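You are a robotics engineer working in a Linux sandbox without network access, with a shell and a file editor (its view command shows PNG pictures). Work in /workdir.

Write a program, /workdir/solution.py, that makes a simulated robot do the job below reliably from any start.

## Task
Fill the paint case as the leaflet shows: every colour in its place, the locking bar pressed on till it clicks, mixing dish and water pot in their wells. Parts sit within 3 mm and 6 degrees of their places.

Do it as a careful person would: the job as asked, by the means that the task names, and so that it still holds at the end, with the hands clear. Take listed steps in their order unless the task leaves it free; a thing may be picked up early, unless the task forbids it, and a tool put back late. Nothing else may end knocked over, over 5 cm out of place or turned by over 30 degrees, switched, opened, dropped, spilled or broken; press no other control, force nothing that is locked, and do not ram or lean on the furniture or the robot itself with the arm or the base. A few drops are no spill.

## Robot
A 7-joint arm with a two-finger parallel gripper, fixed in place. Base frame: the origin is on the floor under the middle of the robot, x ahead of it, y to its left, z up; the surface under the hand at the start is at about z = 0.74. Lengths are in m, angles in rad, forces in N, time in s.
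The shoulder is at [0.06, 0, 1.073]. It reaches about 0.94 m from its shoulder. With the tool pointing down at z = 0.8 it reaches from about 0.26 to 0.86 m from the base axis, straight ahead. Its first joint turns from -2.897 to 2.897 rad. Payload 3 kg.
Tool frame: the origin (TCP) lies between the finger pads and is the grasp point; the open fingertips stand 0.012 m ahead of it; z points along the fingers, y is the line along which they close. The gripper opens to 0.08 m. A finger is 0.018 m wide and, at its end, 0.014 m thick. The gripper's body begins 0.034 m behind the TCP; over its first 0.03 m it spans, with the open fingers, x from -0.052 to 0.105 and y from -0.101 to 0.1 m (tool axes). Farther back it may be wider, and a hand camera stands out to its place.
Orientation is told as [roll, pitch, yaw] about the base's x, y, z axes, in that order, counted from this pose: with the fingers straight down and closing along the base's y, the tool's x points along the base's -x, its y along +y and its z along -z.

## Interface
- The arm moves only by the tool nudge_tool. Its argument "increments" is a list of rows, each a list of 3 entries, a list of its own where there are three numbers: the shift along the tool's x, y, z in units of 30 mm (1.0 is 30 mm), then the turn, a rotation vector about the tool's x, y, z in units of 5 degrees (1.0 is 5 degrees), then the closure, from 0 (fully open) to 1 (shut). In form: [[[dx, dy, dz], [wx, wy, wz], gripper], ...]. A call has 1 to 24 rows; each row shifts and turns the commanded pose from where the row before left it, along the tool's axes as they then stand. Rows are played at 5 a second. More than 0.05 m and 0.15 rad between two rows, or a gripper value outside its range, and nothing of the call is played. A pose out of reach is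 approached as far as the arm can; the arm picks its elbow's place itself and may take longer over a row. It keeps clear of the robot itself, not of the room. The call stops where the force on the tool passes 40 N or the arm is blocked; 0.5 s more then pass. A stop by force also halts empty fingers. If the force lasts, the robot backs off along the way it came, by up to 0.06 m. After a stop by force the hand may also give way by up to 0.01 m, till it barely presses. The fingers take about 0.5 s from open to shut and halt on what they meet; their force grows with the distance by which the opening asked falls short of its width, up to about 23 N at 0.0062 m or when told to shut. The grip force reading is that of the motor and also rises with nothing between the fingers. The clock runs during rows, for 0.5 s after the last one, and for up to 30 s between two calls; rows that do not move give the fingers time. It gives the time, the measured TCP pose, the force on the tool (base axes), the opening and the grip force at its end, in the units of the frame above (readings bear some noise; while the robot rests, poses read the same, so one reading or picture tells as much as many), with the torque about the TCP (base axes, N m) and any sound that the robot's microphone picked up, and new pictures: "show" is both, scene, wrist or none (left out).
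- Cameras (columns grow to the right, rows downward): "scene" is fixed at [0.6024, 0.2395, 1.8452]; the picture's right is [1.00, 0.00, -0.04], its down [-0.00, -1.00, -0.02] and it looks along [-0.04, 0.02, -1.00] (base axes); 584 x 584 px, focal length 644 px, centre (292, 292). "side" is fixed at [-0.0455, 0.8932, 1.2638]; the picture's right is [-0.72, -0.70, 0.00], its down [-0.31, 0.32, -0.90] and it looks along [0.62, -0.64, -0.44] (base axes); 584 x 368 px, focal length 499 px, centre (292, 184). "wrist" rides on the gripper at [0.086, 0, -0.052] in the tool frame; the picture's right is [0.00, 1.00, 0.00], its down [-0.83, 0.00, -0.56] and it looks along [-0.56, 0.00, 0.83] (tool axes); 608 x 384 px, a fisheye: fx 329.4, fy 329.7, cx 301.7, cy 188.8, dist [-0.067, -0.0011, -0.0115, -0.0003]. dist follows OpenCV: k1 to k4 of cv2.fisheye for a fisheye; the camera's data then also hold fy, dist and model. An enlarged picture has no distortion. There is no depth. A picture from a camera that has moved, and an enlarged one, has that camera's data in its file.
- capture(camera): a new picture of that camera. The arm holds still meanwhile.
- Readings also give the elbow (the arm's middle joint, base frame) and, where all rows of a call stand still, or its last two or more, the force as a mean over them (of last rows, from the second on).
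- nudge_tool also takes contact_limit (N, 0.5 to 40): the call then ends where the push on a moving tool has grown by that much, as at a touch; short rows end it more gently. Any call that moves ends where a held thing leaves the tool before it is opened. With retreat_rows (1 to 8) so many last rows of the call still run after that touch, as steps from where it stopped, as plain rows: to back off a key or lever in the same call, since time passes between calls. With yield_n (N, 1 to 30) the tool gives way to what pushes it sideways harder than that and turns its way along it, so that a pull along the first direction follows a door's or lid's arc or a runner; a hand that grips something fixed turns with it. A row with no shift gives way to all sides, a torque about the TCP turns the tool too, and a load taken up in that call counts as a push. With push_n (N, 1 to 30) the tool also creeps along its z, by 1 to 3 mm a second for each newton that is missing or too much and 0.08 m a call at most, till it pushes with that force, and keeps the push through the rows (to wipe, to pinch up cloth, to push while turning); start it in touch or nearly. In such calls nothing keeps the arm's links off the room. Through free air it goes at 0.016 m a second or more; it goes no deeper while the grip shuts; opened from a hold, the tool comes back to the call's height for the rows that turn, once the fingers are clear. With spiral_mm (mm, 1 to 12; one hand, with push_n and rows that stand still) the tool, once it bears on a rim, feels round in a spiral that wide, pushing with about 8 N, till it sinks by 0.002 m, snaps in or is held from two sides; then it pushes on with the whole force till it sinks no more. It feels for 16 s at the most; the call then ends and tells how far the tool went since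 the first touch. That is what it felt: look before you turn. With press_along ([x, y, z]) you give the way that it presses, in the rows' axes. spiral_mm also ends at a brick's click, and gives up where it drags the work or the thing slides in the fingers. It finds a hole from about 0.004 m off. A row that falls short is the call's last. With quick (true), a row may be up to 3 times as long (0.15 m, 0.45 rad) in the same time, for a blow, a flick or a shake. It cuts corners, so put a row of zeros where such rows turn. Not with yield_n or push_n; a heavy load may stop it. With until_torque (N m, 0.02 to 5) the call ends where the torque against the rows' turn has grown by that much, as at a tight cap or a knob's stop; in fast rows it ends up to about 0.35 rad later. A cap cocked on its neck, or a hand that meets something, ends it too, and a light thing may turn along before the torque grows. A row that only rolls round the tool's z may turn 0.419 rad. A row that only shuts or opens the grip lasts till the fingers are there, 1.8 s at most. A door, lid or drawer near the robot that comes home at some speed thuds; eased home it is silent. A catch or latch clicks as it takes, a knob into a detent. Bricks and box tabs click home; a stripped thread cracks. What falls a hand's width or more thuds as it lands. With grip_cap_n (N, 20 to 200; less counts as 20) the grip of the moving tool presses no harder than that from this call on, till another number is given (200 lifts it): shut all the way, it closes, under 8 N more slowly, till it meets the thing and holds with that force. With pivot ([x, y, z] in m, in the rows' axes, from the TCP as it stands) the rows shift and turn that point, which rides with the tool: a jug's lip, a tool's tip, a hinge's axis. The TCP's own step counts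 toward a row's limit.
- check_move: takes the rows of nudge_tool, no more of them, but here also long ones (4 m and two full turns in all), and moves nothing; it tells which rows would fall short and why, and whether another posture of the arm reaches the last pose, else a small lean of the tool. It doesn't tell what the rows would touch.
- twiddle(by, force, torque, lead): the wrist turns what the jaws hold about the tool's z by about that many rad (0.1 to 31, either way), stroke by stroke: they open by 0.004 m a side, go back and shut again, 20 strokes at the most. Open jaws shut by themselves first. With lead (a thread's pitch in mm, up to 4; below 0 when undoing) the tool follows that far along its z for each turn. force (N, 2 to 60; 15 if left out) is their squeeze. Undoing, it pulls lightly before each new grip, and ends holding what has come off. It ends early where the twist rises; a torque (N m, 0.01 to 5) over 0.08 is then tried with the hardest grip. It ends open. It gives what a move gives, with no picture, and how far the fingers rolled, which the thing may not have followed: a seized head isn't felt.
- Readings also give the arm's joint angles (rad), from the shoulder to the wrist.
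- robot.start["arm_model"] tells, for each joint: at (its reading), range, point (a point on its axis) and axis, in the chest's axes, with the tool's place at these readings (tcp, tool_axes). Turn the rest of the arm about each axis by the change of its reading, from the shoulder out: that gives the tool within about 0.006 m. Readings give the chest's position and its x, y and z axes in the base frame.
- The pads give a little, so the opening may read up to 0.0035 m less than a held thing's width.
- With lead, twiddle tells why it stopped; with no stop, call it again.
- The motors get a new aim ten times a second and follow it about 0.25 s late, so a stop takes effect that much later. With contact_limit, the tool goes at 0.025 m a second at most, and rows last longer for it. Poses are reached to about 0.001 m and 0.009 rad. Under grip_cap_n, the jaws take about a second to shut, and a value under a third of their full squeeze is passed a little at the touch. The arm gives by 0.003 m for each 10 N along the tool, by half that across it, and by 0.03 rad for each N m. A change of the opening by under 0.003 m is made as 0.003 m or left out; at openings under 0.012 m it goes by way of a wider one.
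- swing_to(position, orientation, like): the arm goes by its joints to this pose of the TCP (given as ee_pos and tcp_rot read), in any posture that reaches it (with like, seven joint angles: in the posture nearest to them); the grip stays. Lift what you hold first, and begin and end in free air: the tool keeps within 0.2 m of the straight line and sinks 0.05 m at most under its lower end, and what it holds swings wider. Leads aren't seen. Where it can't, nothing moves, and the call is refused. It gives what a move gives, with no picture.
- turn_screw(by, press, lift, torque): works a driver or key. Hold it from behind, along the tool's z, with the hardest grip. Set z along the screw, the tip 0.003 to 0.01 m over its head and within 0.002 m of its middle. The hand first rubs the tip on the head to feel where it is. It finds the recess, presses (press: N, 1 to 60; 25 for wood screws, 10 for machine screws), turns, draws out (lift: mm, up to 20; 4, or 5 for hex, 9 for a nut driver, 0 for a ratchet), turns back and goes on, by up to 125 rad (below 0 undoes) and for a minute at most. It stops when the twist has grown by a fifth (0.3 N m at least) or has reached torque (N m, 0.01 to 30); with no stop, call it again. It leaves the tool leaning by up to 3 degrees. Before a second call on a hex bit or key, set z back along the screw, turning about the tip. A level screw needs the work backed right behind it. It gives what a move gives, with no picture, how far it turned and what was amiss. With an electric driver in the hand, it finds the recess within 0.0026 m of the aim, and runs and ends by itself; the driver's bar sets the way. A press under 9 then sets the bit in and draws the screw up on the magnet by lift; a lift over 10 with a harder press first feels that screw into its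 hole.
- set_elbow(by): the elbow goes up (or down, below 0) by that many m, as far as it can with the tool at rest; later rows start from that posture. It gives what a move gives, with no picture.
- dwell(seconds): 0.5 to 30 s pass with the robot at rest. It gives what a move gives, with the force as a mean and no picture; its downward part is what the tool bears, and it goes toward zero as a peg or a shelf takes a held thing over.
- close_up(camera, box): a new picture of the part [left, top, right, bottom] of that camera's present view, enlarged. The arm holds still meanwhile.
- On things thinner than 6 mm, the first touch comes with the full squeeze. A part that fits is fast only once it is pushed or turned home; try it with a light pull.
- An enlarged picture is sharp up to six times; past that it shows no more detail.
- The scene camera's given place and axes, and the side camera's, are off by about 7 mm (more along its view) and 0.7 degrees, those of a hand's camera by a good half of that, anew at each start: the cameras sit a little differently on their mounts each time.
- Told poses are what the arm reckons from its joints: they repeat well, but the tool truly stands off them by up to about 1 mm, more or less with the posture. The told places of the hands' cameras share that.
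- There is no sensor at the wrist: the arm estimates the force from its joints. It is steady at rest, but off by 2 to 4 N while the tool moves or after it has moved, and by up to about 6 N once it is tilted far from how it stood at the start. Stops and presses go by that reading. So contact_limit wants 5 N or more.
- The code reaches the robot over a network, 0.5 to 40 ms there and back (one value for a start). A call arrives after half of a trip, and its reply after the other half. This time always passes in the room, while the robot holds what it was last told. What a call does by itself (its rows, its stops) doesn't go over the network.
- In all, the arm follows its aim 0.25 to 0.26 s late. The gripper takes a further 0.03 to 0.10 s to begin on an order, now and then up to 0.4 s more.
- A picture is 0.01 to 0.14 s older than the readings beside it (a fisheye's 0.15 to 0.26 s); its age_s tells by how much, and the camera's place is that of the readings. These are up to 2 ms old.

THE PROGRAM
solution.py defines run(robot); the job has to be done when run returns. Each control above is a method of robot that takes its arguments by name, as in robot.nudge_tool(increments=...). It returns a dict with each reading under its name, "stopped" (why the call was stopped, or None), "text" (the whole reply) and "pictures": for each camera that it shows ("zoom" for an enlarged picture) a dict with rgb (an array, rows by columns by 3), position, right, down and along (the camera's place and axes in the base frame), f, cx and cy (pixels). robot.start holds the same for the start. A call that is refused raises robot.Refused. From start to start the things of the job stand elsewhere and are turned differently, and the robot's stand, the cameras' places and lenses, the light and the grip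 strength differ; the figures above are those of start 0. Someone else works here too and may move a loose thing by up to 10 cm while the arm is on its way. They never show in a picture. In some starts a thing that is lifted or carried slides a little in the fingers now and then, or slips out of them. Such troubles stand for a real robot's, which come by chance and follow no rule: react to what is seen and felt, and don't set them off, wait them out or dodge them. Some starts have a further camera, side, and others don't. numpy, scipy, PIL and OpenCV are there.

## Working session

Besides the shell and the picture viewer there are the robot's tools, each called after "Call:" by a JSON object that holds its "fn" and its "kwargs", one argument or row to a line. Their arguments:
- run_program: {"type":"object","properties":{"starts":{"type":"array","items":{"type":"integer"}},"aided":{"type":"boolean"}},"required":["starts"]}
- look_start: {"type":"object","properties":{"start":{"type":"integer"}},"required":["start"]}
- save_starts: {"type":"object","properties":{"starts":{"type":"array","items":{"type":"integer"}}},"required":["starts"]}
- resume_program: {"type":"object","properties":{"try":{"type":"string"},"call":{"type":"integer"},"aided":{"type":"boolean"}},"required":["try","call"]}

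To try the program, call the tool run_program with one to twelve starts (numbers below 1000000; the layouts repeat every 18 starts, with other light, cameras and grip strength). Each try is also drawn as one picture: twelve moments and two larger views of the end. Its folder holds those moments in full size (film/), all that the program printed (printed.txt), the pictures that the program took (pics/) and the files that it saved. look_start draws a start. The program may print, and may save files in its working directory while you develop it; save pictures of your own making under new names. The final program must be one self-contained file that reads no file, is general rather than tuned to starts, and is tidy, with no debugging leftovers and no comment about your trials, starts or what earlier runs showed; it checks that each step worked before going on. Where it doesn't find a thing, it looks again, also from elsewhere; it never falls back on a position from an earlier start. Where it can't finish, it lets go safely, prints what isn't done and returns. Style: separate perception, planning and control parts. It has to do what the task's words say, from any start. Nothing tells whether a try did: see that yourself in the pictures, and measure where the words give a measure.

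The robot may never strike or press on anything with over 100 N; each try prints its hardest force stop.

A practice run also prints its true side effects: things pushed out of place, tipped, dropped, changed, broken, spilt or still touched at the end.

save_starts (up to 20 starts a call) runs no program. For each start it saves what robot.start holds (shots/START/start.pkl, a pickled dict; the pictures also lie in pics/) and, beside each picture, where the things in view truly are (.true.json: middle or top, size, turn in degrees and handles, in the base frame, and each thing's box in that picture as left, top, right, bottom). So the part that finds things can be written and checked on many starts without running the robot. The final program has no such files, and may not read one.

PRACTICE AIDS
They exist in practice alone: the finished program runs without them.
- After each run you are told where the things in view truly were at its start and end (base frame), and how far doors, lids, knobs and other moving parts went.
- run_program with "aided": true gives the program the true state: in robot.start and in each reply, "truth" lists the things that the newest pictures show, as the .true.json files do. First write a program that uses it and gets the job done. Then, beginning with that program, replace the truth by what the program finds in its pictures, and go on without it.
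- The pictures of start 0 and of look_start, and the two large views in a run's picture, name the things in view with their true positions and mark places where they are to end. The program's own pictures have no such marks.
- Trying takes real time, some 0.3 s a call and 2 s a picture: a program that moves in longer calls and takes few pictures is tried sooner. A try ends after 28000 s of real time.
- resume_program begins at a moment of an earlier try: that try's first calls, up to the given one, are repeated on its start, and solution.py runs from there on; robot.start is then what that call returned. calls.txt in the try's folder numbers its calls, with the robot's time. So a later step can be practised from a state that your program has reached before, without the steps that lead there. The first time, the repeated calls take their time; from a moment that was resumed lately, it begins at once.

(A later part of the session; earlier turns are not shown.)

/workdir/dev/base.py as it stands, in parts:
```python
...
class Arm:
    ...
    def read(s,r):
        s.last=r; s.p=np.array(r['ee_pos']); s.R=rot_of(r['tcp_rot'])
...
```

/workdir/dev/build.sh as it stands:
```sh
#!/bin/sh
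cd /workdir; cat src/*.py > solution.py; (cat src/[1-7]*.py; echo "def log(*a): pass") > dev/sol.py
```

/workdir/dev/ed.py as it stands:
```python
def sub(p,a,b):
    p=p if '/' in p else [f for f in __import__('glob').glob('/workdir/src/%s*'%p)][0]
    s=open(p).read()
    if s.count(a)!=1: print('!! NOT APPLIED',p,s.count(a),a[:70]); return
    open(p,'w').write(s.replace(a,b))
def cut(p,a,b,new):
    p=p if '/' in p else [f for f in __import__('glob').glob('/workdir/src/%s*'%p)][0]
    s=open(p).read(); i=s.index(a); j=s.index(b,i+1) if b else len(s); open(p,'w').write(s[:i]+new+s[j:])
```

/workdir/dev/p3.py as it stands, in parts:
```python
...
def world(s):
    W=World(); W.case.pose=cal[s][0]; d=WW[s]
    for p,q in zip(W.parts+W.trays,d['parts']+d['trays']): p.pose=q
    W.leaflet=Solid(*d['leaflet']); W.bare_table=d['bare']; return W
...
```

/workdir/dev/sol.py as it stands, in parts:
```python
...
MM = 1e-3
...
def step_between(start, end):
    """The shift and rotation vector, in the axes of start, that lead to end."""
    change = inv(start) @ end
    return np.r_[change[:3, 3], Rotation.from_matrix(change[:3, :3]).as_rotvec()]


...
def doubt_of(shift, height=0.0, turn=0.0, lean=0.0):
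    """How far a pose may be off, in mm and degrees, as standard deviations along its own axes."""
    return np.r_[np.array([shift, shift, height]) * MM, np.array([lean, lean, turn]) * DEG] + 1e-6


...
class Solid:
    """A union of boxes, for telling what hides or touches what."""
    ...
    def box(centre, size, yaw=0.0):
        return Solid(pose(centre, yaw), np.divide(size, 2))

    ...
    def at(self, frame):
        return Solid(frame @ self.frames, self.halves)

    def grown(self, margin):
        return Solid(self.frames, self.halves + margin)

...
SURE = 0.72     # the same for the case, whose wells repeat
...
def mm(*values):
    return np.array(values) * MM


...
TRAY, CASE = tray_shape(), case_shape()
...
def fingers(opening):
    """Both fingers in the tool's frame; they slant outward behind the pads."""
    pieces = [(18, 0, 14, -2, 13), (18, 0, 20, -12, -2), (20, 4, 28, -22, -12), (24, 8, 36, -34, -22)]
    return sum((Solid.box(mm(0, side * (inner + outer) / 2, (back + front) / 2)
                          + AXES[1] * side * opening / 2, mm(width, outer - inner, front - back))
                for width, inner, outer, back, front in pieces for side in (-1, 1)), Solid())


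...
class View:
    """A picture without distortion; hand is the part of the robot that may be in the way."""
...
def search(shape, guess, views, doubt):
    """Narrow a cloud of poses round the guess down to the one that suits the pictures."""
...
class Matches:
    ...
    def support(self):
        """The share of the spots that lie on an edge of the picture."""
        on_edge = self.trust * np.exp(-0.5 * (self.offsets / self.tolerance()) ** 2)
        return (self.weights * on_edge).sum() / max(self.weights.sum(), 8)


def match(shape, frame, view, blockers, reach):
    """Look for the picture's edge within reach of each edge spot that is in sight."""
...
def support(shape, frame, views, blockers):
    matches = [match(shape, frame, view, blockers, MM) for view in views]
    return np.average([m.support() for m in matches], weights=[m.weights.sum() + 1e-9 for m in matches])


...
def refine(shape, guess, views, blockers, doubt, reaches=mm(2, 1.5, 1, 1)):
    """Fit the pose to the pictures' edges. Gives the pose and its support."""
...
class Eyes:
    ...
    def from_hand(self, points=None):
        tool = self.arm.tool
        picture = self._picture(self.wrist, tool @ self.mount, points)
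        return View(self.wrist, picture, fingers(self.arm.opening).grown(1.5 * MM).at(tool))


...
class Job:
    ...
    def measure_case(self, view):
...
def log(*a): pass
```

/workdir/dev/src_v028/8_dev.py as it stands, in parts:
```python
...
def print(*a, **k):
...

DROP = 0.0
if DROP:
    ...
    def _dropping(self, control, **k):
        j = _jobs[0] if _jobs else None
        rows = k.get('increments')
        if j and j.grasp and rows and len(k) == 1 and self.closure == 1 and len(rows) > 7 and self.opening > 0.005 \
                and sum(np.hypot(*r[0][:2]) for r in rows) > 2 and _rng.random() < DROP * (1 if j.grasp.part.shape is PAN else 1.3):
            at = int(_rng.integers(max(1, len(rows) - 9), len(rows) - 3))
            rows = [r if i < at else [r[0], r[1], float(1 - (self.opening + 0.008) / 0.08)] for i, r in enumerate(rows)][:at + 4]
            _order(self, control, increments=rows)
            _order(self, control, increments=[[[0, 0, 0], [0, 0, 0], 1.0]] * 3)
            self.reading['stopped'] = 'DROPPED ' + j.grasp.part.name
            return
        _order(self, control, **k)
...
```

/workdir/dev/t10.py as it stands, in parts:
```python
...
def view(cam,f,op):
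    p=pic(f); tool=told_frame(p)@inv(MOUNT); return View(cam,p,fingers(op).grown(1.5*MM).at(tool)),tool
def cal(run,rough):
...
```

```bash
cd /workdir && cat > /tmp/e.py <<'EOF'
import sys; sys.path.insert(0,'dev')
from ed import sub
sub('2','''HAND_BODY = Solid.box(mm(26.5, 0, -79), mm(157, 202, 90))
''','''HAND_BODY = Solid.box(mm(26.5, 0, -79), mm(157, 202, 90))
PALM = Solid.box(mm(0, 0, -68), mm(58, 200, 60))    # the part of it that the wrist camera can see
''')
sub('6','''        return View(self.wrist, picture, fingers(self.arm.opening).grown(1.5 * MM).at(tool))
''','''        return View(self.wrist, picture, (PALM + fingers(self.arm.opening)).grown(1.5 * MM).at(tool))
''')
sub('7','''    def measure_case(self, view):
        case = self.world.case
        blockers = self.world.blockers(case)
        frame, backing = refine(CASE, case.pose, [view], blockers, doubt_of(3, 1, 1.5), mm(4, 3, 2, 1, 1))
        if backing < SURE + 0.1:
            guess = search(CASE, case.pose, [view], doubt_of(4, 0, 2))
            shifted = refine(CASE, guess, [view], blockers, doubt_of(3, 1, 1.5), mm(3, 2, 1, 1))
''','''    def measure_case(self, view):
        """Fit the case to a wrist view, and also to a wider one if that shows few of its edges."""
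        case, views = self.world.case, [view]
        blockers = self.world.blockers(case)
        if match(CASE, case.pose, view, blockers, MM).weights.sum() < 30:
            views.append(self.eyes.from_hand())
        frame, backing = refine(CASE, case.pose, views, blockers, doubt_of(3, 1, 1.5), mm(4, 3, 2, 1, 1))
        if backing < SURE + 0.1:
            guess = search(CASE, case.pose, views, doubt_of(4, 0, 2))
            shifted = refine(CASE, guess, views, blockers, doubt_of(3, 1, 1.5), mm(3, 2, 1, 1))
''')
sub('7',"log('case', step_between(case.pose, frame), backing)","log('case', step_between(case.pose, frame), [(m.weights.sum(), round(m.support(), 2)) for m in (match(CASE, frame, v, blockers, MM) for v in views)], backing)")
EOF
python /tmp/e.py; sed -i 's/fingers(st\[.opening.\])\.grown/(PALM+fingers(st["opening"])).grown/' dev/rp.py; sed -i 's/fingers(op)\.grown/(PALM+fingers(op)).grown/' dev/t10.py; sh dev/build.sh; python dev/t10.py
```

```text
028_start102 cal 5 [529.8 488.4 753.3] -44.87128893691031 0.9636927465554591
91 held 0.90 [-6.7 -6.  -0.4 -0.   0.   0.9] 0.88 spots 8.0 trust 0.91 [88. 10. 26. 74. 16. 25. 74. 14. 18.]
95 held 0.99 [ 0.6 -6.1 -0.1 -0.   0.   0.8] 0.98 spots 21.0 trust 1.00 [40. 12. 47. 98. 47. 47. 50. 47.  5.]
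029_start110 cal 5 [662.  162.3 752.5] -91.83559339220022 0.972695918962118
84 held 1.00 [-2.3 -2.3  1.2  0.   0.   1.2] 0.84 spots 93.0 trust 0.96 [84. 84. 84. 84. 84. 84. 55. 55. 34.]
85 held 0.86 [-2.3 -2.7  0.6  0.   0.   1.1] 0.95 spots 48.0 trust 0.99 [94. 95. 95. 95. 95. 95. 49. 49. 31.]
109 held 0.91 [-2.5 -2.2 -0.4 -0.   0.   1.1] 0.92 spots 43.0 trust 1.00 [92. 92. 56. 92. 92. 55. 50. 51. 23.]
113 held 0.96 [-2.6 -2.4 -0.4  0.  -0.   1. ] 0.97 spots 55.0 trust 1.00 [97. 97. 65. 97. 97. 65. 39. 39. 14.]
```

Call:
{"fn": "run_program", "kwargs": {
  "starts": [112,113,114,115,116,117,118,119,120,121,122,123]
}}

```text
start 112: the program ran to its end; ended at 686 s after 589 calls; force stops 0; side effects: none; picture: runs/031_start112/film.png
truly, at the start (base frame, m): paint case middle [0.67, 0.17, 0.755], turned -90.0 degrees; white paint pan middle [0.624, -0.005, 0.754], turned -164.0 degrees; yellow paint pan middle [0.542, 0.386, 0.754], turned 32.0 degrees; orange paint pan middle [0.575, -0.11, 0.754], turned -99.0 degrees; red paint pan middle [0.589, 0.452, 0.754], turned 74.0 degrees; pink paint pan middle [0.639, 0.432, 0.754], turned -82.0 degrees; purple paint pan middle [0.575, -0.18, 0.754], turned -96.0 degrees; blue paint pan middle [0.575, -0.04, 0.754], turned -98.0 degrees; teal paint pan middle [0.671, -0.229, 0.753], turned 10.0 degrees; green paint pan middle [0.715, 0.38, 0.754], turned -82.0 degrees; brown paint pan middle [0.645, -0.11, 0.754], turned -92.0 degrees; grey paint pan middle [0.687, 0.45, 0.754], turned -78.0 degrees; black paint pan middle [0.647, 0.362, 0.754], turned 30.0 degrees; mixing dish middle [0.745, -0.11, 0.754], turned -87.0 degrees; water pot middle [0.79, 0.41, 0.771], turned -90.0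 degrees; locking bar middle [0.68, 0.535, 0.757], turned 0.0 degrees
truly, at the end (base frame, m): paint case middle [0.67, 0.17, 0.755], turned -90.0 degrees; white paint pan middle [0.66, 0.269, 0.754], turned -90.0 degrees; yellow paint pan middle [0.659, 0.23, 0.754], turned 90.0 degrees; orange paint pan middle [0.659, 0.189, 0.754], turned -90.0 degrees; red paint pan middle [0.659, 0.149, 0.754], turned 90.0 degrees; pink paint pan middle [0.659, 0.11, 0.754], turned -90.0 degrees; purple paint pan middle [0.659, 0.069, 0.754], turned -90.0 degrees; blue paint pan middle [0.609, 0.269, 0.754], turned -90.0 degrees; teal paint pan middle [0.609, 0.23, 0.754], turned 90.0 degrees; green paint pan middle [0.61, 0.189, 0.754], turned -90.0 degrees; brown paint pan middle [0.609, 0.149, 0.754], turned -90.0 degrees; grey paint pan middle [0.609, 0.109, 0.754], turned -90.0 degrees; black paint pan middle [0.609, 0.069, 0.754], turned 90.0 degrees; mixing dish middle [0.723, 0.214, 0.754], turned -90.0 degrees; water pot middle [0.724, 0.08, 0.771], turned -83.0 degrees; locking bar middle [0.634, 0.17, 0.773], turned -90.0 degrees
teal pan: set down on the table
mixing dish: it does not sit in its place
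The case is filled and the bar has clicked.

start 113: the program ran to its end; ended at 785 s after 609 calls; force stops 0; side effects: none; picture: runs/031_start113/film.png
truly, at the start (base frame, m): paint case middle [0.522, 0.478, 0.755], turned -48.0 degrees; white paint pan middle [0.615, 0.3, 0.754], turned 49.0 degrees; yellow paint pan middle [0.311, 0.595, 0.754], turned 11.0 degrees; orange paint pan middle [0.615, 0.207, 0.753], turned 33.0 degrees; red paint pan middle [0.25, 0.611, 0.754], turned -60.0 degrees; pink paint pan middle [0.308, 0.675, 0.754], turned -51.0 degrees; purple paint pan middle [0.772, 0.276, 0.754], turned 137.0 degrees; blue paint pan middle [0.578, 0.254, 0.754], turned 38.0 degrees; teal paint pan middle [0.68, 0.231, 0.754], turned -85.0 degrees; green paint pan middle [0.414, 0.668, 0.754], turned -37.0 degrees; brown paint pan middle [0.786, 0.198, 0.754], turned -138.0 degrees; grey paint pan middle [0.378, 0.624, 0.754], turned -172.0 degrees; black paint pan middle [0.297, 0.532, 0.754], turned -123.0 degrees; mixing dish middle [0.781, 0.343, 0.754], turned -42.0 degrees; water pot middle [0.446, 0.742, 0.771], turned -45.0 degrees; locking bar middle [0.279, 0.753, 0.757], turned 45.0 degrees
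truly, at the end (base frame, m): paint case middle [0.522, 0.478, 0.755], turned -48.0 degrees; white paint pan middle [0.447, 0.545, 0.754], turned 132.0 degrees; yellow paint pan middle [0.473, 0.515, 0.754], turned -48.0 degrees; orange paint pan middle [0.5, 0.485, 0.754], turned -48.0 degrees; red paint pan middle [0.528, 0.455, 0.754], turned -48.0 degrees; pink paint pan middle [0.555, 0.426, 0.754], turned -48.0 degrees; purple paint pan middle [0.58, 0.396, 0.754], turned 132.0 degrees; blue paint pan middle [0.41, 0.51, 0.754], turned -48.0 degrees; teal paint pan middle [0.436, 0.481, 0.754], turned -48.0 degrees; green paint pan middle [0.463, 0.452, 0.754], turned -48.0 degrees; brown paint pan middle [0.49, 0.422, 0.754], turned 132.0 degrees; grey paint pan middle [0.517, 0.392, 0.754], turned 132.0 degrees; black paint pan middle [0.544, 0.362, 0.754], turned -48.0 degrees; mixing dish middle [0.531, 0.546, 0.754], turned -48.0 degrees; water pot middle [0.622, 0.447, 0.771], turned -41.0 degrees; locking bar middle [0.495, 0.453, 0.773], turned 132.0 degrees
orange pan: set down on the table
orange pan: it is not where it was
purple pan: set down on the table
The case is filled and the bar has clicked.

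start 114: the program ran to its end; ended at 761 s after 606 calls; force stops 0; side effects: none; picture: runs/031_start114/film.png
truly, at the start (base frame, m): paint case middle [0.601, 0.417, 0.755], turned -45.0 degrees; white paint pan middle [0.75, 0.257, 0.754], turned 76.0 degrees; yellow paint pan middle [0.36, 0.456, 0.752], turned 136.0 degrees; orange paint pan middle [0.749, 0.12, 0.754], turned -57.0 degrees; red paint pan middle [0.427, 0.489, 0.754], turned 156.0 degrees; pink paint pan middle [0.378, 0.605, 0.754], turned -51.0 degrees; purple paint pan middle [0.796, 0.096, 0.754], turned -42.0 degrees; blue paint pan middle [0.683, 0.224, 0.754], turned 171.0 degrees; teal paint pan middle [0.859, 0.171, 0.754], turned 143.0 degrees; green paint pan middle [0.484, 0.598, 0.754], turned -37.0 degrees; brown paint pan middle [0.805, 0.223, 0.754], turned -125.0 degrees; grey paint pan middle [0.375, 0.528, 0.754], turned -71.0 degrees; black paint pan middle [0.435, 0.548, 0.754], turned -43.0 degrees; mixing dish middle [0.856, 0.266, 0.754], turned -43.0 degrees; water pot middle [0.516, 0.672, 0.771], turned -45.0 degrees; locking bar middle [0.35, 0.682, 0.757], turned 45.0 degrees
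truly, at the end (base frame, m): paint case middle [0.6, 0.417, 0.755], turned -45.0 degrees; white paint pan middle [0.522, 0.48, 0.754], turned 135.0 degrees; yellow paint pan middle [0.551, 0.451, 0.754], turned 135.0 degrees; orange paint pan middle [0.579, 0.423, 0.754], turned -45.0 degrees; red paint pan middle [0.607, 0.394, 0.754], turned 135.0 degrees; pink paint pan middle [0.635, 0.366, 0.754], turned -45.0 degrees; purple paint pan middle [0.663, 0.338, 0.754], turned -44.0 degrees; blue paint pan middle [0.487, 0.444, 0.754], turned 134.0 degrees; teal paint pan middle [0.515, 0.417, 0.754], turned 135.0 degrees; green paint pan middle [0.544, 0.388, 0.754], turned -45.0 degrees; brown paint pan middle [0.572, 0.36, 0.754], turned -45.0 degrees; grey paint pan middle [0.6, 0.331, 0.754], turned -45.0 degrees; black paint pan middle [0.628, 0.303, 0.754], turned -44.0 degrees; mixing dish middle [0.606, 0.487, 0.754], turned -45.0 degrees; water pot middle [0.702, 0.391, 0.771], turned -45.0 degrees; locking bar middle [0.575, 0.391, 0.773], turned -45.0 degrees
yellow pan: set down on the table
blue pan: the arm did not arrive (stopped in row 6: the held thing left the tool; the commanded pose is now the measured one)
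The case is filled and the bar has clicked.

start 115: the program ran to its end; ended at 694 s after 579 calls; force stops 0; side effects: none; picture: runs/031_start115/film.png
truly, at the start (base frame, m): paint case middle [0.611, 0.213, 0.755], turned -90.0 degrees; white paint pan middle [0.577, -0.079, 0.754], turned 7.0 degrees; yellow paint pan middle [0.515, 0.394, 0.754], turned -153.0 degrees; orange paint pan middle [0.531, -0.159, 0.754], turned -10.0 degrees; red paint pan middle [0.58, 0.538, 0.754], turned 80.0 degrees; pink paint pan middle [0.581, 0.483, 0.754], turned 52.0 degrees; purple paint pan middle [0.591, 0.033, 0.754], turned -170.0 degrees; blue paint pan middle [0.48, 0.0, 0.753], turned 12.0 degrees; teal paint pan middle [0.577, -0.16, 0.754], turned -87.0 degrees; green paint pan middle [0.517, 0.511, 0.754], turned -82.0 degrees; brown paint pan middle [0.634, -0.082, 0.754], turned 6.0 degrees; grey paint pan middle [0.665, 0.51, 0.754], turned -96.0 degrees; black paint pan middle [0.595, 0.43, 0.754], turned -88.0 degrees; mixing dish middle [0.695, -0.06, 0.754], turned -87.0 degrees; water pot middle [0.74, 0.46, 0.771], turned -90.0 degrees; locking bar middle [0.63, 0.585, 0.757], turned 0.0 degrees
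truly, at the end (base frame, m): paint case middle [0.611, 0.212, 0.755], turned -89.0 degrees; white paint pan middle [0.599, 0.312, 0.754], turned 91.0 degrees; yellow paint pan middle [0.6, 0.272, 0.754], turned -89.0 degrees; orange paint pan middle [0.6, 0.232, 0.754], turned 91.0 degrees; red paint pan middle [0.6, 0.192, 0.754], turned 91.0 degrees; pink paint pan middle [0.6, 0.152, 0.754], turned 91.0 degrees; purple paint pan middle [0.601, 0.112, 0.754], turned -89.0 degrees; blue paint pan middle [0.549, 0.312, 0.754], turned 91.0 degrees; teal paint pan middle [0.55, 0.271, 0.754], turned -89.0 degrees; green paint pan middle [0.55, 0.231, 0.754], turned -90.0 degrees; brown paint pan middle [0.55, 0.192, 0.754], turned 91.0 degrees; grey paint pan middle [0.551, 0.152, 0.754], turned -89.0 degrees; black paint pan middle [0.551, 0.111, 0.754], turned -89.0 degrees; mixing dish middle [0.664, 0.258, 0.754], turned -89.0 degrees; water pot middle [0.665, 0.123, 0.771], turned -87.0 degrees; locking bar middle [0.575, 0.212, 0.773], turned -89.0 degrees
blue pan: set down on the table
The case is filled and the bar has clicked.

start 116: the program ran to its end; ended at 873 s after 654 calls; force stops 0; side effects: none; picture: runs/031_start116/film.png
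truly, at the start (base frame, m): paint case middle [0.46, 0.559, 0.755], turned -45.0 degrees; white paint pan middle [0.561, 0.341, 0.754], turned 68.0 degrees; yellow paint pan middle [0.255, 0.651, 0.754], turned -76.0 degrees; orange paint pan middle [0.612, 0.395, 0.754], turned -167.0 degrees; red paint pan middle [0.188, 0.696, 0.754], turned -46.0 degrees; pink paint pan middle [0.237, 0.746, 0.754], turned -51.0 degrees; purple paint pan middle [0.682, 0.249, 0.754], turned -30.0 degrees; blue paint pan middle [0.52, 0.301, 0.753], turned 93.0 degrees; teal paint pan middle [0.668, 0.37, 0.754], turned -139.0 degrees; green paint pan middle [0.357, 0.69, 0.754], turned -133.0 degrees; brown paint pan middle [0.629, 0.325, 0.754], turned -54.0 degrees; grey paint pan middle [0.287, 0.795, 0.754], turned -51.0 degrees; black paint pan middle [0.294, 0.689, 0.754], turned -43.0 degrees; mixing dish middle [0.711, 0.414, 0.754], turned -42.0 degrees; water pot middle [0.375, 0.813, 0.771], turned -45.0 degrees; locking bar middle [0.209, 0.824, 0.757], turned 45.0 degrees
truly, at the end (base frame, m): paint case middle [0.46, 0.557, 0.755], turned -45.0 degrees; white paint pan middle [0.382, 0.619, 0.754], turned 135.0 degrees; yellow paint pan middle [0.41, 0.591, 0.754], turned -45.0 degrees; orange paint pan middle [0.438, 0.564, 0.754], turned 135.0 degrees; red paint pan middle [0.467, 0.535, 0.754], turned -45.0 degrees; pink paint pan middle [0.495, 0.507, 0.754], turned -45.0 degrees; purple paint pan middle [0.523, 0.478, 0.754], turned -45.0 degrees; blue paint pan middle [0.346, 0.584, 0.754], turned 135.0 degrees; teal paint pan middle [0.374, 0.556, 0.754], turned 135.0 degrees; green paint pan middle [0.402, 0.527, 0.754], turned -45.0 degrees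; brown paint pan middle [0.432, 0.499, 0.754], turned -44.0 degrees; grey paint pan middle [0.46, 0.471, 0.754], turned -45.0 degrees; black paint pan middle [0.488, 0.443, 0.754], turned -44.0 degrees; mixing dish middle [0.465, 0.626, 0.754], turned -45.0 degrees; water pot middle [0.561, 0.53, 0.771], turned -148.0 degrees; locking bar middle [0.435, 0.531, 0.773], turned -45.0 degrees
blue pan: set down on the table
green pan: set down on the table
grey pan: it is not where it was
water pot: set down on the table
The case is filled and the bar has clicked.

start 117: the program ran to its end; ended at 719 s after 564 calls; force stops 0; side effects: none; picture: runs/031_start117/film.png
truly, at the start (base frame, m): paint case middle [0.599, 0.406, 0.755], turned -46.0 degrees; white paint pan middle [0.732, 0.251, 0.754], turned -47.0 degrees; yellow paint pan middle [0.375, 0.635, 0.754], turned 81.0 degrees; orange paint pan middle [0.709, 0.122, 0.754], turned 83.0 degrees; red paint pan middle [0.358, 0.51, 0.754], turned -99.0 degrees; pink paint pan middle [0.41, 0.6, 0.754], turned 35.0 degrees; purple paint pan middle [0.781, 0.102, 0.754], turned -51.0 degrees; blue paint pan middle [0.682, 0.201, 0.754], turned -53.0 degrees; teal paint pan middle [0.875, 0.138, 0.754], turned -68.0 degrees; green paint pan middle [0.484, 0.597, 0.754], turned -37.0 degrees; brown paint pan middle [0.803, 0.209, 0.754], turned 29.0 degrees; grey paint pan middle [0.428, 0.654, 0.754], turned -51.0 degrees; black paint pan middle [0.435, 0.548, 0.754], turned -43.0 degrees; mixing dish middle [0.852, 0.272, 0.754], turned -42.0 degrees; water pot middle [0.516, 0.672, 0.771], turned -45.0 degrees; locking bar middle [0.35, 0.682, 0.757], turned 45.0 degrees
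truly, at the end (base frame, m): paint case middle [0.599, 0.405, 0.755], turned -46.0 degrees; white paint pan middle [0.522, 0.47, 0.754], turned -46.0 degrees; yellow paint pan middle [0.55, 0.441, 0.754], turned 134.0 degrees; orange paint pan middle [0.577, 0.412, 0.754], turned 134.0 degrees; red paint pan middle [0.605, 0.383, 0.754], turned -46.0 degrees; pink paint pan middle [0.633, 0.354, 0.754], turned -47.0 degrees; purple paint pan middle [0.66, 0.325, 0.754], turned -46.0 degrees; blue paint pan middle [0.486, 0.436, 0.754], turned -46.0 degrees; teal paint pan middle [0.513, 0.406, 0.754], turned -46.0 degrees; green paint pan middle [0.541, 0.377, 0.754], turned -46.0 degrees; brown paint pan middle [0.569, 0.349, 0.754], turned -47.0 degrees; grey paint pan middle [0.597, 0.319, 0.754], turned -46.0 degrees; black paint pan middle [0.624, 0.291, 0.754], turned -46.0 degrees; mixing dish middle [0.606, 0.474, 0.754], turned -46.0 degrees; water pot middle [0.7, 0.377, 0.771], turned -57.0 degrees; locking bar middle [0.573, 0.38, 0.773], turned 134.0 degrees
teal pan: set down on the table
The case is filled and the bar has clicked.

start 118: the program ran to its end; ended at 728 s after 583 calls; force stops 0; side effects: none; picture: runs/031_start118/film.png
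truly, at the start (base frame, m): paint case middle [0.594, 0.404, 0.755], turned -41.0 degrees; white paint pan middle [0.792, 0.151, 0.754], turned 135.0 degrees; yellow paint pan middle [0.376, 0.469, 0.754], turned -140.0 degrees; orange paint pan middle [0.721, 0.133, 0.754], turned 143.0 degrees; red paint pan middle [0.35, 0.563, 0.754], turned -69.0 degrees; pink paint pan middle [0.434, 0.522, 0.754], turned 63.0 degrees; purple paint pan middle [0.781, 0.102, 0.754], turned -51.0 degrees; blue paint pan middle [0.682, 0.201, 0.754], turned -53.0 degrees; teal paint pan middle [0.841, 0.129, 0.754], turned 14.0 degrees; green paint pan middle [0.484, 0.549, 0.754], turned -132.0 degrees; brown paint pan middle [0.764, 0.201, 0.754], turned 29.0 degrees; grey paint pan middle [0.406, 0.608, 0.754], turned -20.0 degrees; black paint pan middle [0.296, 0.522, 0.752], turned 154.0 degrees; mixing dish middle [0.852, 0.272, 0.754], turned -42.0 degrees; water pot middle [0.516, 0.672, 0.771], turned -45.0 degrees; locking bar middle [0.35, 0.682, 0.757], turned 45.0 degrees
truly, at the end (base frame, m): paint case middle [0.594, 0.405, 0.755], turned -41.0 degrees; white paint pan middle [0.512, 0.463, 0.754], turned 139.0 degrees; yellow paint pan middle [0.541, 0.436, 0.754], turned 139.0 degrees; orange paint pan middle [0.571, 0.41, 0.754], turned 139.0 degrees; red paint pan middle [0.601, 0.383, 0.754], turned -42.0 degrees; pink paint pan middle [0.632, 0.357, 0.754], turned 139.0 degrees; purple paint pan middle [0.661, 0.33, 0.754], turned -41.0 degrees; blue paint pan middle [0.478, 0.425, 0.754], turned -41.0 degrees; teal paint pan middle [0.508, 0.399, 0.754], turned -41.0 degrees; green paint pan middle [0.538, 0.372, 0.754], turned 139.0 degrees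; brown paint pan middle [0.568, 0.346, 0.754], turned -41.0 degrees; grey paint pan middle [0.598, 0.319, 0.754], turned -41.0 degrees; black paint pan middle [0.628, 0.293, 0.754], turned 139.0 degrees; mixing dish middle [0.595, 0.474, 0.754], turned -41.0 degrees; water pot middle [0.697, 0.385, 0.771], turned -48.0 degrees; locking bar middle [0.57, 0.378, 0.773], turned -41.0 degrees
black pan: set down on the table
The case is filled and the bar has clicked.

start 119: the program ran to its end; ended at 741 s after 606 calls; force stops 0; side effects: none; picture: runs/031_start119/film.png
truly, at the start (base frame, m): paint case middle [0.62, 0.22, 0.755], turned -90.0 degrees; white paint pan middle [0.6, 0.042, 0.754], turned 9.0 degrees; yellow paint pan middle [0.495, 0.447, 0.754], turned -62.0 degrees; orange paint pan middle [0.515, -0.066, 0.754], turned 35.0 degrees; red paint pan middle [0.525, 0.51, 0.754], turned -91.0 degrees; pink paint pan middle [0.591, 0.494, 0.754], turned -165.0 degrees; purple paint pan middle [0.569, -0.112, 0.754], turned -5.0 degrees; blue paint pan middle [0.525, 0.01, 0.754], turned -98.0 degrees; teal paint pan middle [0.614, -0.168, 0.754], turned -129.0 degrees; green paint pan middle [0.665, 0.43, 0.754], turned -82.0 degrees; brown paint pan middle [0.618, -0.059, 0.754], turned 147.0 degrees; grey paint pan middle [0.665, 0.51, 0.754], turned -96.0 degrees; black paint pan middle [0.479, 0.398, 0.752], turned -179.0 degrees; mixing dish middle [0.695, -0.06, 0.754], turned -87.0 degrees; water pot middle [0.593, 0.417, 0.771], turned 139.0 degrees; locking bar middle [0.63, 0.585, 0.757], turned 0.0 degrees
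truly, at the end (base frame, m): paint case middle [0.62, 0.218, 0.755], turned -91.0 degrees; white paint pan middle [0.61, 0.318, 0.754], turned 90.0 degrees; yellow paint pan middle [0.609, 0.278, 0.754], turned -91.0 degrees; orange paint pan middle [0.608, 0.238, 0.754], turned 90.0 degrees; red paint pan middle [0.608, 0.198, 0.754], turned -91.0 degrees; pink paint pan middle [0.608, 0.159, 0.754], turned -90.0 degrees; purple paint pan middle [0.607, 0.119, 0.754], turned -91.0 degrees; blue paint pan middle [0.56, 0.319, 0.754], turned 90.0 degrees; teal paint pan middle [0.559, 0.279, 0.754], turned -91.0 degrees; green paint pan middle [0.559, 0.239, 0.754], turned -91.0 degrees; brown paint pan middle [0.558, 0.199, 0.754], turned -90.0 degrees; grey paint pan middle [0.558, 0.159, 0.754], turned -91.0 degrees; black paint pan middle [0.558, 0.12, 0.754], turned -91.0 degrees; mixing dish middle [0.673, 0.262, 0.754], turned -90.0 degrees; water pot middle [0.671, 0.128, 0.771], turned 134.0 degrees; locking bar middle [0.584, 0.219, 0.773], turned -91.0 degrees
green pan: set down on the table
grey pan: set down on the table
black pan: set down on the table
The case is filled and the bar has clicked.

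start 120: the program ran to its end; ended at 776 s after 604 calls; force stops 0; side effects: none; picture: runs/031_start120/film.png
truly, at the start (base frame, m): paint case middle [0.53, 0.488, 0.755], turned -45.0 degrees; white paint pan middle [0.656, 0.37, 0.754], turned 56.0 degrees; yellow paint pan middle [0.297, 0.546, 0.754], turned -1.0 degrees; orange paint pan middle [0.673, 0.305, 0.754], turned 150.0 degrees; red paint pan middle [0.258, 0.626, 0.754], turned -46.0 degrees; pink paint pan middle [0.325, 0.663, 0.754], turned 101.0 degrees; purple paint pan middle [0.645, 0.175, 0.752], turned -44.0 degrees; blue paint pan middle [0.655, 0.246, 0.754], turned -90.0 degrees; teal paint pan middle [0.723, 0.2, 0.754], turned -147.0 degrees; green paint pan middle [0.414, 0.668, 0.754], turned -37.0 degrees; brown paint pan middle [0.735, 0.29, 0.754], turned -122.0 degrees; grey paint pan middle [0.357, 0.725, 0.754], turned -51.0 degrees; black paint pan middle [0.348, 0.609, 0.754], turned -126.0 degrees; mixing dish middle [0.781, 0.343, 0.754], turned -42.0 degrees; water pot middle [0.446, 0.742, 0.771], turned -45.0 degrees; locking bar middle [0.279, 0.753, 0.757], turned 45.0 degrees
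truly, at the end (base frame, m): paint case middle [0.53, 0.488, 0.755], turned -45.0 degrees; white paint pan middle [0.452, 0.551, 0.754], turned 135.0 degrees; yellow paint pan middle [0.48, 0.522, 0.754], turned -45.0 degrees; orange paint pan middle [0.508, 0.494, 0.754], turned 135.0 degrees; red paint pan middle [0.537, 0.466, 0.754], turned -45.0 degrees; pink paint pan middle [0.565, 0.438, 0.754], turned 135.0 degrees; purple paint pan middle [0.593, 0.41, 0.754], turned -45.0 degrees; blue paint pan middle [0.416, 0.516, 0.754], turned -44.0 degrees; teal paint pan middle [0.445, 0.487, 0.754], turned 135.0 degrees; green paint pan middle [0.473, 0.459, 0.754], turned -46.0 degrees; brown paint pan middle [0.502, 0.43, 0.754], turned -45.0 degrees; grey paint pan middle [0.53, 0.402, 0.754], turned -45.0 degrees; black paint pan middle [0.558, 0.373, 0.754], turned -45.0 degrees; mixing dish middle [0.536, 0.557, 0.754], turned -45.0 degrees; water pot middle [0.632, 0.461, 0.771], turned -45.0 degrees; locking bar middle [0.505, 0.462, 0.773], turned 135.0 degrees
purple pan: set down on the table
The case is filled and the bar has clicked.

start 121: the program ran to its end; ended at 690 s after 570 calls; force stops 0; side effects: none; picture: runs/031_start121/film.png
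truly, at the start (base frame, m): paint case middle [0.62, 0.22, 0.755], turned -90.0 degrees; white paint pan middle [0.598, -0.064, 0.754], turned -169.0 degrees; yellow paint pan middle [0.542, 0.412, 0.754], turned 8.0 degrees; orange paint pan middle [0.544, -0.073, 0.754], turned -67.0 degrees; red paint pan middle [0.525, 0.51, 0.754], turned -91.0 degrees; pink paint pan middle [0.595, 0.51, 0.754], turned -96.0 degrees; purple paint pan middle [0.525, -0.13, 0.754], turned -96.0 degrees; blue paint pan middle [0.479, -0.011, 0.752], turned -82.0 degrees; teal paint pan middle [0.577, -0.141, 0.754], turned 99.0 degrees; green paint pan middle [0.665, 0.43, 0.754], turned -82.0 degrees; brown paint pan middle [0.553, 0.001, 0.754], turned 86.0 degrees; grey paint pan middle [0.665, 0.51, 0.754], turned -96.0 degrees; black paint pan middle [0.488, 0.462, 0.754], turned -1.0 degrees; mixing dish middle [0.695, -0.06, 0.754], turned -87.0 degrees; water pot middle [0.74, 0.46, 0.771], turned -90.0 degrees; locking bar middle [0.63, 0.585, 0.757], turned 0.0 degrees
truly, at the end (base frame, m): paint case middle [0.62, 0.22, 0.755], turned -90.0 degrees; white paint pan middle [0.609, 0.32, 0.754], turned -90.0 degrees; yellow paint pan middle [0.609, 0.279, 0.754], turned 90.0 degrees; orange paint pan middle [0.61, 0.239, 0.754], turned -90.0 degrees; red paint pan middle [0.609, 0.199, 0.754], turned -90.0 degrees; pink paint pan middle [0.609, 0.159, 0.754], turned -90.0 degrees; purple paint pan middle [0.609, 0.119, 0.754], turned -90.0 degrees; blue paint pan middle [0.559, 0.319, 0.754], turned -90.0 degrees; teal paint pan middle [0.559, 0.279, 0.754], turned 90.0 degrees; green paint pan middle [0.559, 0.24, 0.754], turned -90.0 degrees; brown paint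 pan middle [0.56, 0.199, 0.754], turned 90.0 degrees; grey paint pan middle [0.559, 0.16, 0.754], turned -90.0 degrees; black paint pan middle [0.559, 0.12, 0.754], turned -90.0 degrees; mixing dish middle [0.673, 0.265, 0.754], turned -90.0 degrees; water pot middle [0.673, 0.13, 0.771], turned -85.0 degrees; locking bar middle [0.584, 0.22, 0.773], turned -90.0 degrees
blue pan: set down on the table
grey pan: set down on the table
The case is filled and the bar has clicked.

start 122: the program ran to its end; ended at 754 s after 611 calls; force stops 0; side effects: none; picture: runs/031_start122/film.png
truly, at the start (base frame, m): paint case middle [0.663, 0.124, 0.755], turned -88.0 degrees; white paint pan middle [0.642, -0.091, 0.754], turned -92.0 degrees; yellow paint pan middle [0.529, 0.402, 0.753], turned -101.0 degrees; orange paint pan middle [0.536, -0.144, 0.754], turned -18.0 degrees; red paint pan middle [0.572, 0.328, 0.754], turned -156.0 degrees; pink paint pan middle [0.64, 0.447, 0.754], turned -171.0 degrees; purple paint pan middle [0.57, -0.23, 0.754], turned -96.0 degrees; blue paint pan middle [0.572, -0.09, 0.754], turned -98.0 degrees; teal paint pan middle [0.679, -0.234, 0.754], turned -114.0 degrees; green paint pan middle [0.714, 0.336, 0.754], turned -83.0 degrees; brown paint pan middle [0.63, -0.158, 0.754], turned 143.0 degrees; grey paint pan middle [0.596, 0.4, 0.754], turned 2.0 degrees; black paint pan middle [0.653, 0.316, 0.754], turned 46.0 degrees; mixing dish middle [0.741, -0.162, 0.754], turned -88.0 degrees; water pot middle [0.672, 0.393, 0.771], turned 92.0 degrees; locking bar middle [0.679, 0.491, 0.757], turned 0.0 degrees
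truly, at the end (base frame, m): paint case middle [0.573, 0.121, 0.755], turned -90.0 degrees; white paint pan middle [0.562, 0.221, 0.754], turned 90.0 degrees; yellow paint pan middle [0.561, 0.181, 0.754], turned -90.0 degrees; orange paint pan middle [0.561, 0.141, 0.754], turned -90.0 degrees; red paint pan middle [0.562, 0.101, 0.754], turned -90.0 degrees; pink paint pan middle [0.561, 0.061, 0.754], turned -90.0 degrees; purple paint pan middle [0.562, 0.021, 0.754], turned -90.0 degrees; blue paint pan middle [0.512, 0.221, 0.754], turned -90.0 degrees; teal paint pan middle [0.512, 0.181, 0.754], turned -90.0 degrees; green paint pan middle [0.512, 0.141, 0.754], turned -90.0 degrees; brown paint pan middle [0.511, 0.102, 0.754], turned 90.0 degrees; grey paint pan middle [0.512, 0.061, 0.754], turned 90.0 degrees; black paint pan middle [0.511, 0.021, 0.754], turned 90.0 degrees; mixing dish middle [0.626, 0.166, 0.754], turned -90.0 degrees; water pot middle [0.626, 0.031, 0.771], turned 99.0 degrees; locking bar middle [0.537, 0.121, 0.773], turned -90.0 degrees
white pan: the views of the case do not agree
yellow pan: set down on the table
pink pan: set down on the table
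The case is filled and the bar has clicked.

start 123: the program ran to its end; ended at 744 s after 610 calls; force stops 0; side effects: none; picture: runs/031_start123/film.png
truly, at the start (base frame, m): paint case middle [0.647, 0.113, 0.755], turned -90.0 degrees; white paint pan middle [0.597, -0.089, 0.754], turned -91.0 degrees; yellow paint pan middle [0.569, 0.287, 0.754], turned 0.0 degrees; orange paint pan middle [0.685, -0.242, 0.754], turned -107.0 degrees; red paint pan middle [0.617, 0.43, 0.754], turned 143.0 degrees; pink paint pan middle [0.563, 0.35, 0.754], turned -166.0 degrees; purple paint pan middle [0.576, -0.221, 0.754], turned 140.0 degrees; blue paint pan middle [0.536, -0.107, 0.754], turned -100.0 degrees; teal paint pan middle [0.642, -0.189, 0.754], turned -85.0 degrees; green paint pan middle [0.641, 0.351, 0.754], turned -180.0 degrees; brown paint pan middle [0.601, -0.281, 0.753], turned -73.0 degrees; grey paint pan middle [0.715, 0.41, 0.754], turned -96.0 degrees; black paint pan middle [0.529, 0.407, 0.752], turned 98.0 degrees; mixing dish middle [0.745, -0.16, 0.754], turned -87.0 degrees; water pot middle [0.79, 0.36, 0.771], turned -90.0 degrees; locking bar middle [0.68, 0.485, 0.757], turned 0.0 degrees
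truly, at the end (base frame, m): paint case middle [0.647, 0.113, 0.755], turned -90.0 degrees; white paint pan middle [0.637, 0.213, 0.754], turned 89.0 degrees; yellow paint pan middle [0.636, 0.172, 0.754], turned 90.0 degrees; orange paint pan middle [0.636, 0.133, 0.754], turned -90.0 degrees; red paint pan middle [0.635, 0.093, 0.754], turned 89.0 degrees; pink paint pan middle [0.635, 0.052, 0.754], turned -90.0 degrees; purple paint pan middle [0.635, 0.012, 0.754], turned 89.0 degrees; blue paint pan middle [0.586, 0.213, 0.754], turned -90.0 degrees; teal paint pan middle [0.586, 0.173, 0.754], turned -91.0 degrees; green paint pan middle [0.586, 0.133, 0.754], turned -91.0 degrees; brown paint pan middle [0.585, 0.093, 0.754], turned -90.0 degrees; grey paint pan middle [0.585, 0.053, 0.754], turned -91.0 degrees; black paint pan middle [0.584, 0.014, 0.754], turned -90.0 degrees; mixing dish middle [0.7, 0.158, 0.754], turned -91.0 degrees; water pot middle [0.699, 0.022, 0.771], turned -92.0 degrees; locking bar middle [0.611, 0.113, 0.773], turned 90.0 degrees
orange pan: it is not where it was
brown pan: set down on the table
black pan: set down on the table
The case is filled and the bar has clicked.
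```

```bash
cd /workdir; grep -v "  go\|elbow" runs/031_start112/log.txt | awk '/== mixing dish/{p=1} /== water/{p=0} p' | cut -c1-170 | head -50; python - <<'EOF'
import glob,re,numpy as np
rows=[]
for f in glob.glob('/workdir/runs/031_*/log.txt'):
    L=open(f).read().splitlines()
    for i,l in enumerate(L):
        if l.startswith('case ['):
            rows.append((float(l.split()[-1]),re.sub(r'np.float64|[()]','',l),f[-17:-8],next((m for m in L[i:] if m.startswith('>>')),'')[:25]))
rows.sort()
print(len(rows),np.percentile([r[0] for r in rows],[1,5,25,50]),sum(r[1].count(',')>1 for r in rows))
for r in rows[:8]: print(*r[1:])
EOF
grep -h "sighting\|calibration" runs/031_start122/log.txt
```

```text
== mixing dish 575.9 []
  pic 148
look [-0.3 1.6 -0.0 | -0.0 -0.0 -0.0] 0.9583 3.195e-06
  pic 149
look [-0.2 -0.2 -0.0 | 0.0 -0.0 0.1] 0.8647 3.415e-06
took [-0.1 -0.2 -0.5 | -0.3 -0.0 0.4] 0.05 [92.9 -0.   0. ] True
  pic 150
hold [-0.5 0.6 -0.0 | 0.6 -0.0 0.4] 0.9867 0.05
  pic 151
hold [0.1 0.0 -0.0 | 0.0 0.1 -0.0] 0.9636 0.05
  pic 152
case [-0.0 0.0 0.5 | -0.0 -0.0 -0.0] [(np.float64(17.0), np.float64(0.96)), (np.float64(72.0), np.float64(0.98))] 0.9795
  pic 153
hold [-0.0 -0.1 0.1 | 0.0 -0.0 -0.0] 0.9678 0.05
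  pic 154
case [-0.4 -0.7 0.0 | 0.0 -0.0 0.4] [(np.float64(17.0), np.float64(0.53)), (np.float64(42.0), np.float64(0.91))] 0.8005
down 0.0035 [-0.5 -0.7 -0.2 | -0.3 -0.2 -0.1] [2.5, 0.2, -2.4]
down 0 [-0.6 -1.1 -1.6 | -0.2 -0.5 -0.2] [0.2, -0.6, 2.5]
  pic 155
case [0.1 0.8 -0.8 | -0.0 0.0 -0.3] [(np.float64(63.0), np.float64(0.99))] 0.9873
seat [-1.4 -0.2 0.6 | 0.0 0.0 0.3] 0.6993 [1.2 -0.2 1.7 | -0.1 1.8 0.4] 0.8485
>> mixing dish: it does not sit in its place
== mixing dish 610.1 []
  pic 160
look [-0.1 0.2 -0.5 | 0.0 2.0 0.9] 0.9759 2.547
  pic 161
look [-0.7 0.3 -0.2 | 0.5 -0.2 0.0] 0.9658 2.394
  pic 162
case [-0.0 0.1 -0.2 | -0.0 -0.0 0.0] [(np.float64(48.0), np.float64(0.99))] 0.9944
seat [-1.5 -0.2 0.7 | -0.0 0.0 0.4] 0.7075 [1.2 -0.1 1.7 | 0.1 1.8 0.3] 0.8552
took [-0.1 0.0 0.7 | -0.0 -0.0 -0.3] 0.05 [90.1 -0.   0. ] True
  pic 163
hold [0.0 0.5 0.5 | -0.1 -0.2 -0.6] 0.9721 0.05
  pic 164
hold [0.0 0.2 0.1 | -0.1 -0.0 0.0] 0.9469 0.05
  pic 165
case [-0.2 0.7 0.5 | -0.0 0.0 -0.2] [(np.float64(41.0), np.float64(0.95)), (np.float64(112.0), np.float64(0.96))] 0.9546
  pic 166
hold [0.0 0.1 -0.1 | -0.0 0.0 0.1] 0.9179 0.05
  pic 167
case [0.1 -0.0 -0.8 | -0.0 -0.0 0.1] [(np.float64(21.0), np.float64(0.97)), (np.float64(45.0), np.float64(0.97))] 0.9682
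down 0.0035 [-0.1 0.4 -0.0 | -0.4 0.3 -0.1] [2.6, -2.2, -2.7]
down 0 [-0.2 0.4 0.1 | -0.5 0.3 -0.1] [2.5, -2.4, -2.2]
  pic 168
case [-0.3 0.0 0.3 | -0.0 -0.0 0.1] [(np.float64(48.0), np.float64(0.94))] 0.9379
seat [0.4 -0.5 -0.3 | 0.0 0.0 -0.0] 0.9636 [0.4 -0.5 -0.4 | -0.2 0.1 -0.0] 0.9642
>> mixing dish: seated
548 [0.87033  0.904535 0.9394   0.9576  ] 34
case [-0.4 -0.7 0.0 | 0.0 -0.0 0.4] [17.0, 0.53, 42.0, 0.91] 0.8005 _start112 >> mixing dish: it does n
case [-0.2 0.4 0.5 | -0.0 -0.0 -0.1] [75.0, 0.82] 0.8236 _start117 >> water pot: seated
case [-0.2 0.3 0.8 | 0.0 0.0 -0.1] [37.0, 0.8, 88.0, 0.87] 0.8482 _start114 >> water pot: seated
case [-0.4 -0.1 0.3 | -0.0 -0.0 0.1] [40.0, 0.86] 0.8552 _start122 >> water pot: seated
case [0.2 0.2 -0.2 | -0.0 -0.0 -0.1] [79.0, 0.86] 0.8632 _start116 >> grey pan: seated
case [0.4 -0.0 -0.2 | -0.0 0.0 -0.0] [59.0, 0.87] 0.8661 _start114 >> mixing dish: seated
case [1.7 -0.0 0.9 | 0.0 -0.0 -0.1] [78.0, 0.88] 0.8751 _start118 >> water pot: seated
case [-0.9 0.4 0.0 | 0.0 -0.0 0.5] [134.0, 0.88] 0.8806 _start120 >> teal pan: seated
sighting [666.5 123.1 753.5] 0.9568
sighting [664.4 119.8 753.1] 0.9583
sighting [662.9 125.2 753.8] 0.9654
sighting [660.8 122.6 752.5] 0.9527
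sighting [576.  121.2 752.2] 0.9561
calibration 0.1696
sighting [576.2 120.8 753.6] 0.9542
sighting [574.6 117.4 753.2] 0.9629
sighting [572.5 122.9 753.7] 0.9678
sighting [570.6 120.3 752.8] 0.9558
sighting [576.1 121.2 752.5] 0.9602
calibration 0.9779
```

```bash
cd /workdir && cp -r src dev/src_v031 && sed -i 's/^DROP = 0.0/DROP = 0.25/; s/(1 if j.grasp.part.shape is PAN else 1.3)/(1 if j.grasp.part.shape is PAN else 2.4)/' src/8_dev.py && sh dev/build.sh
```

```text
(no output)
```

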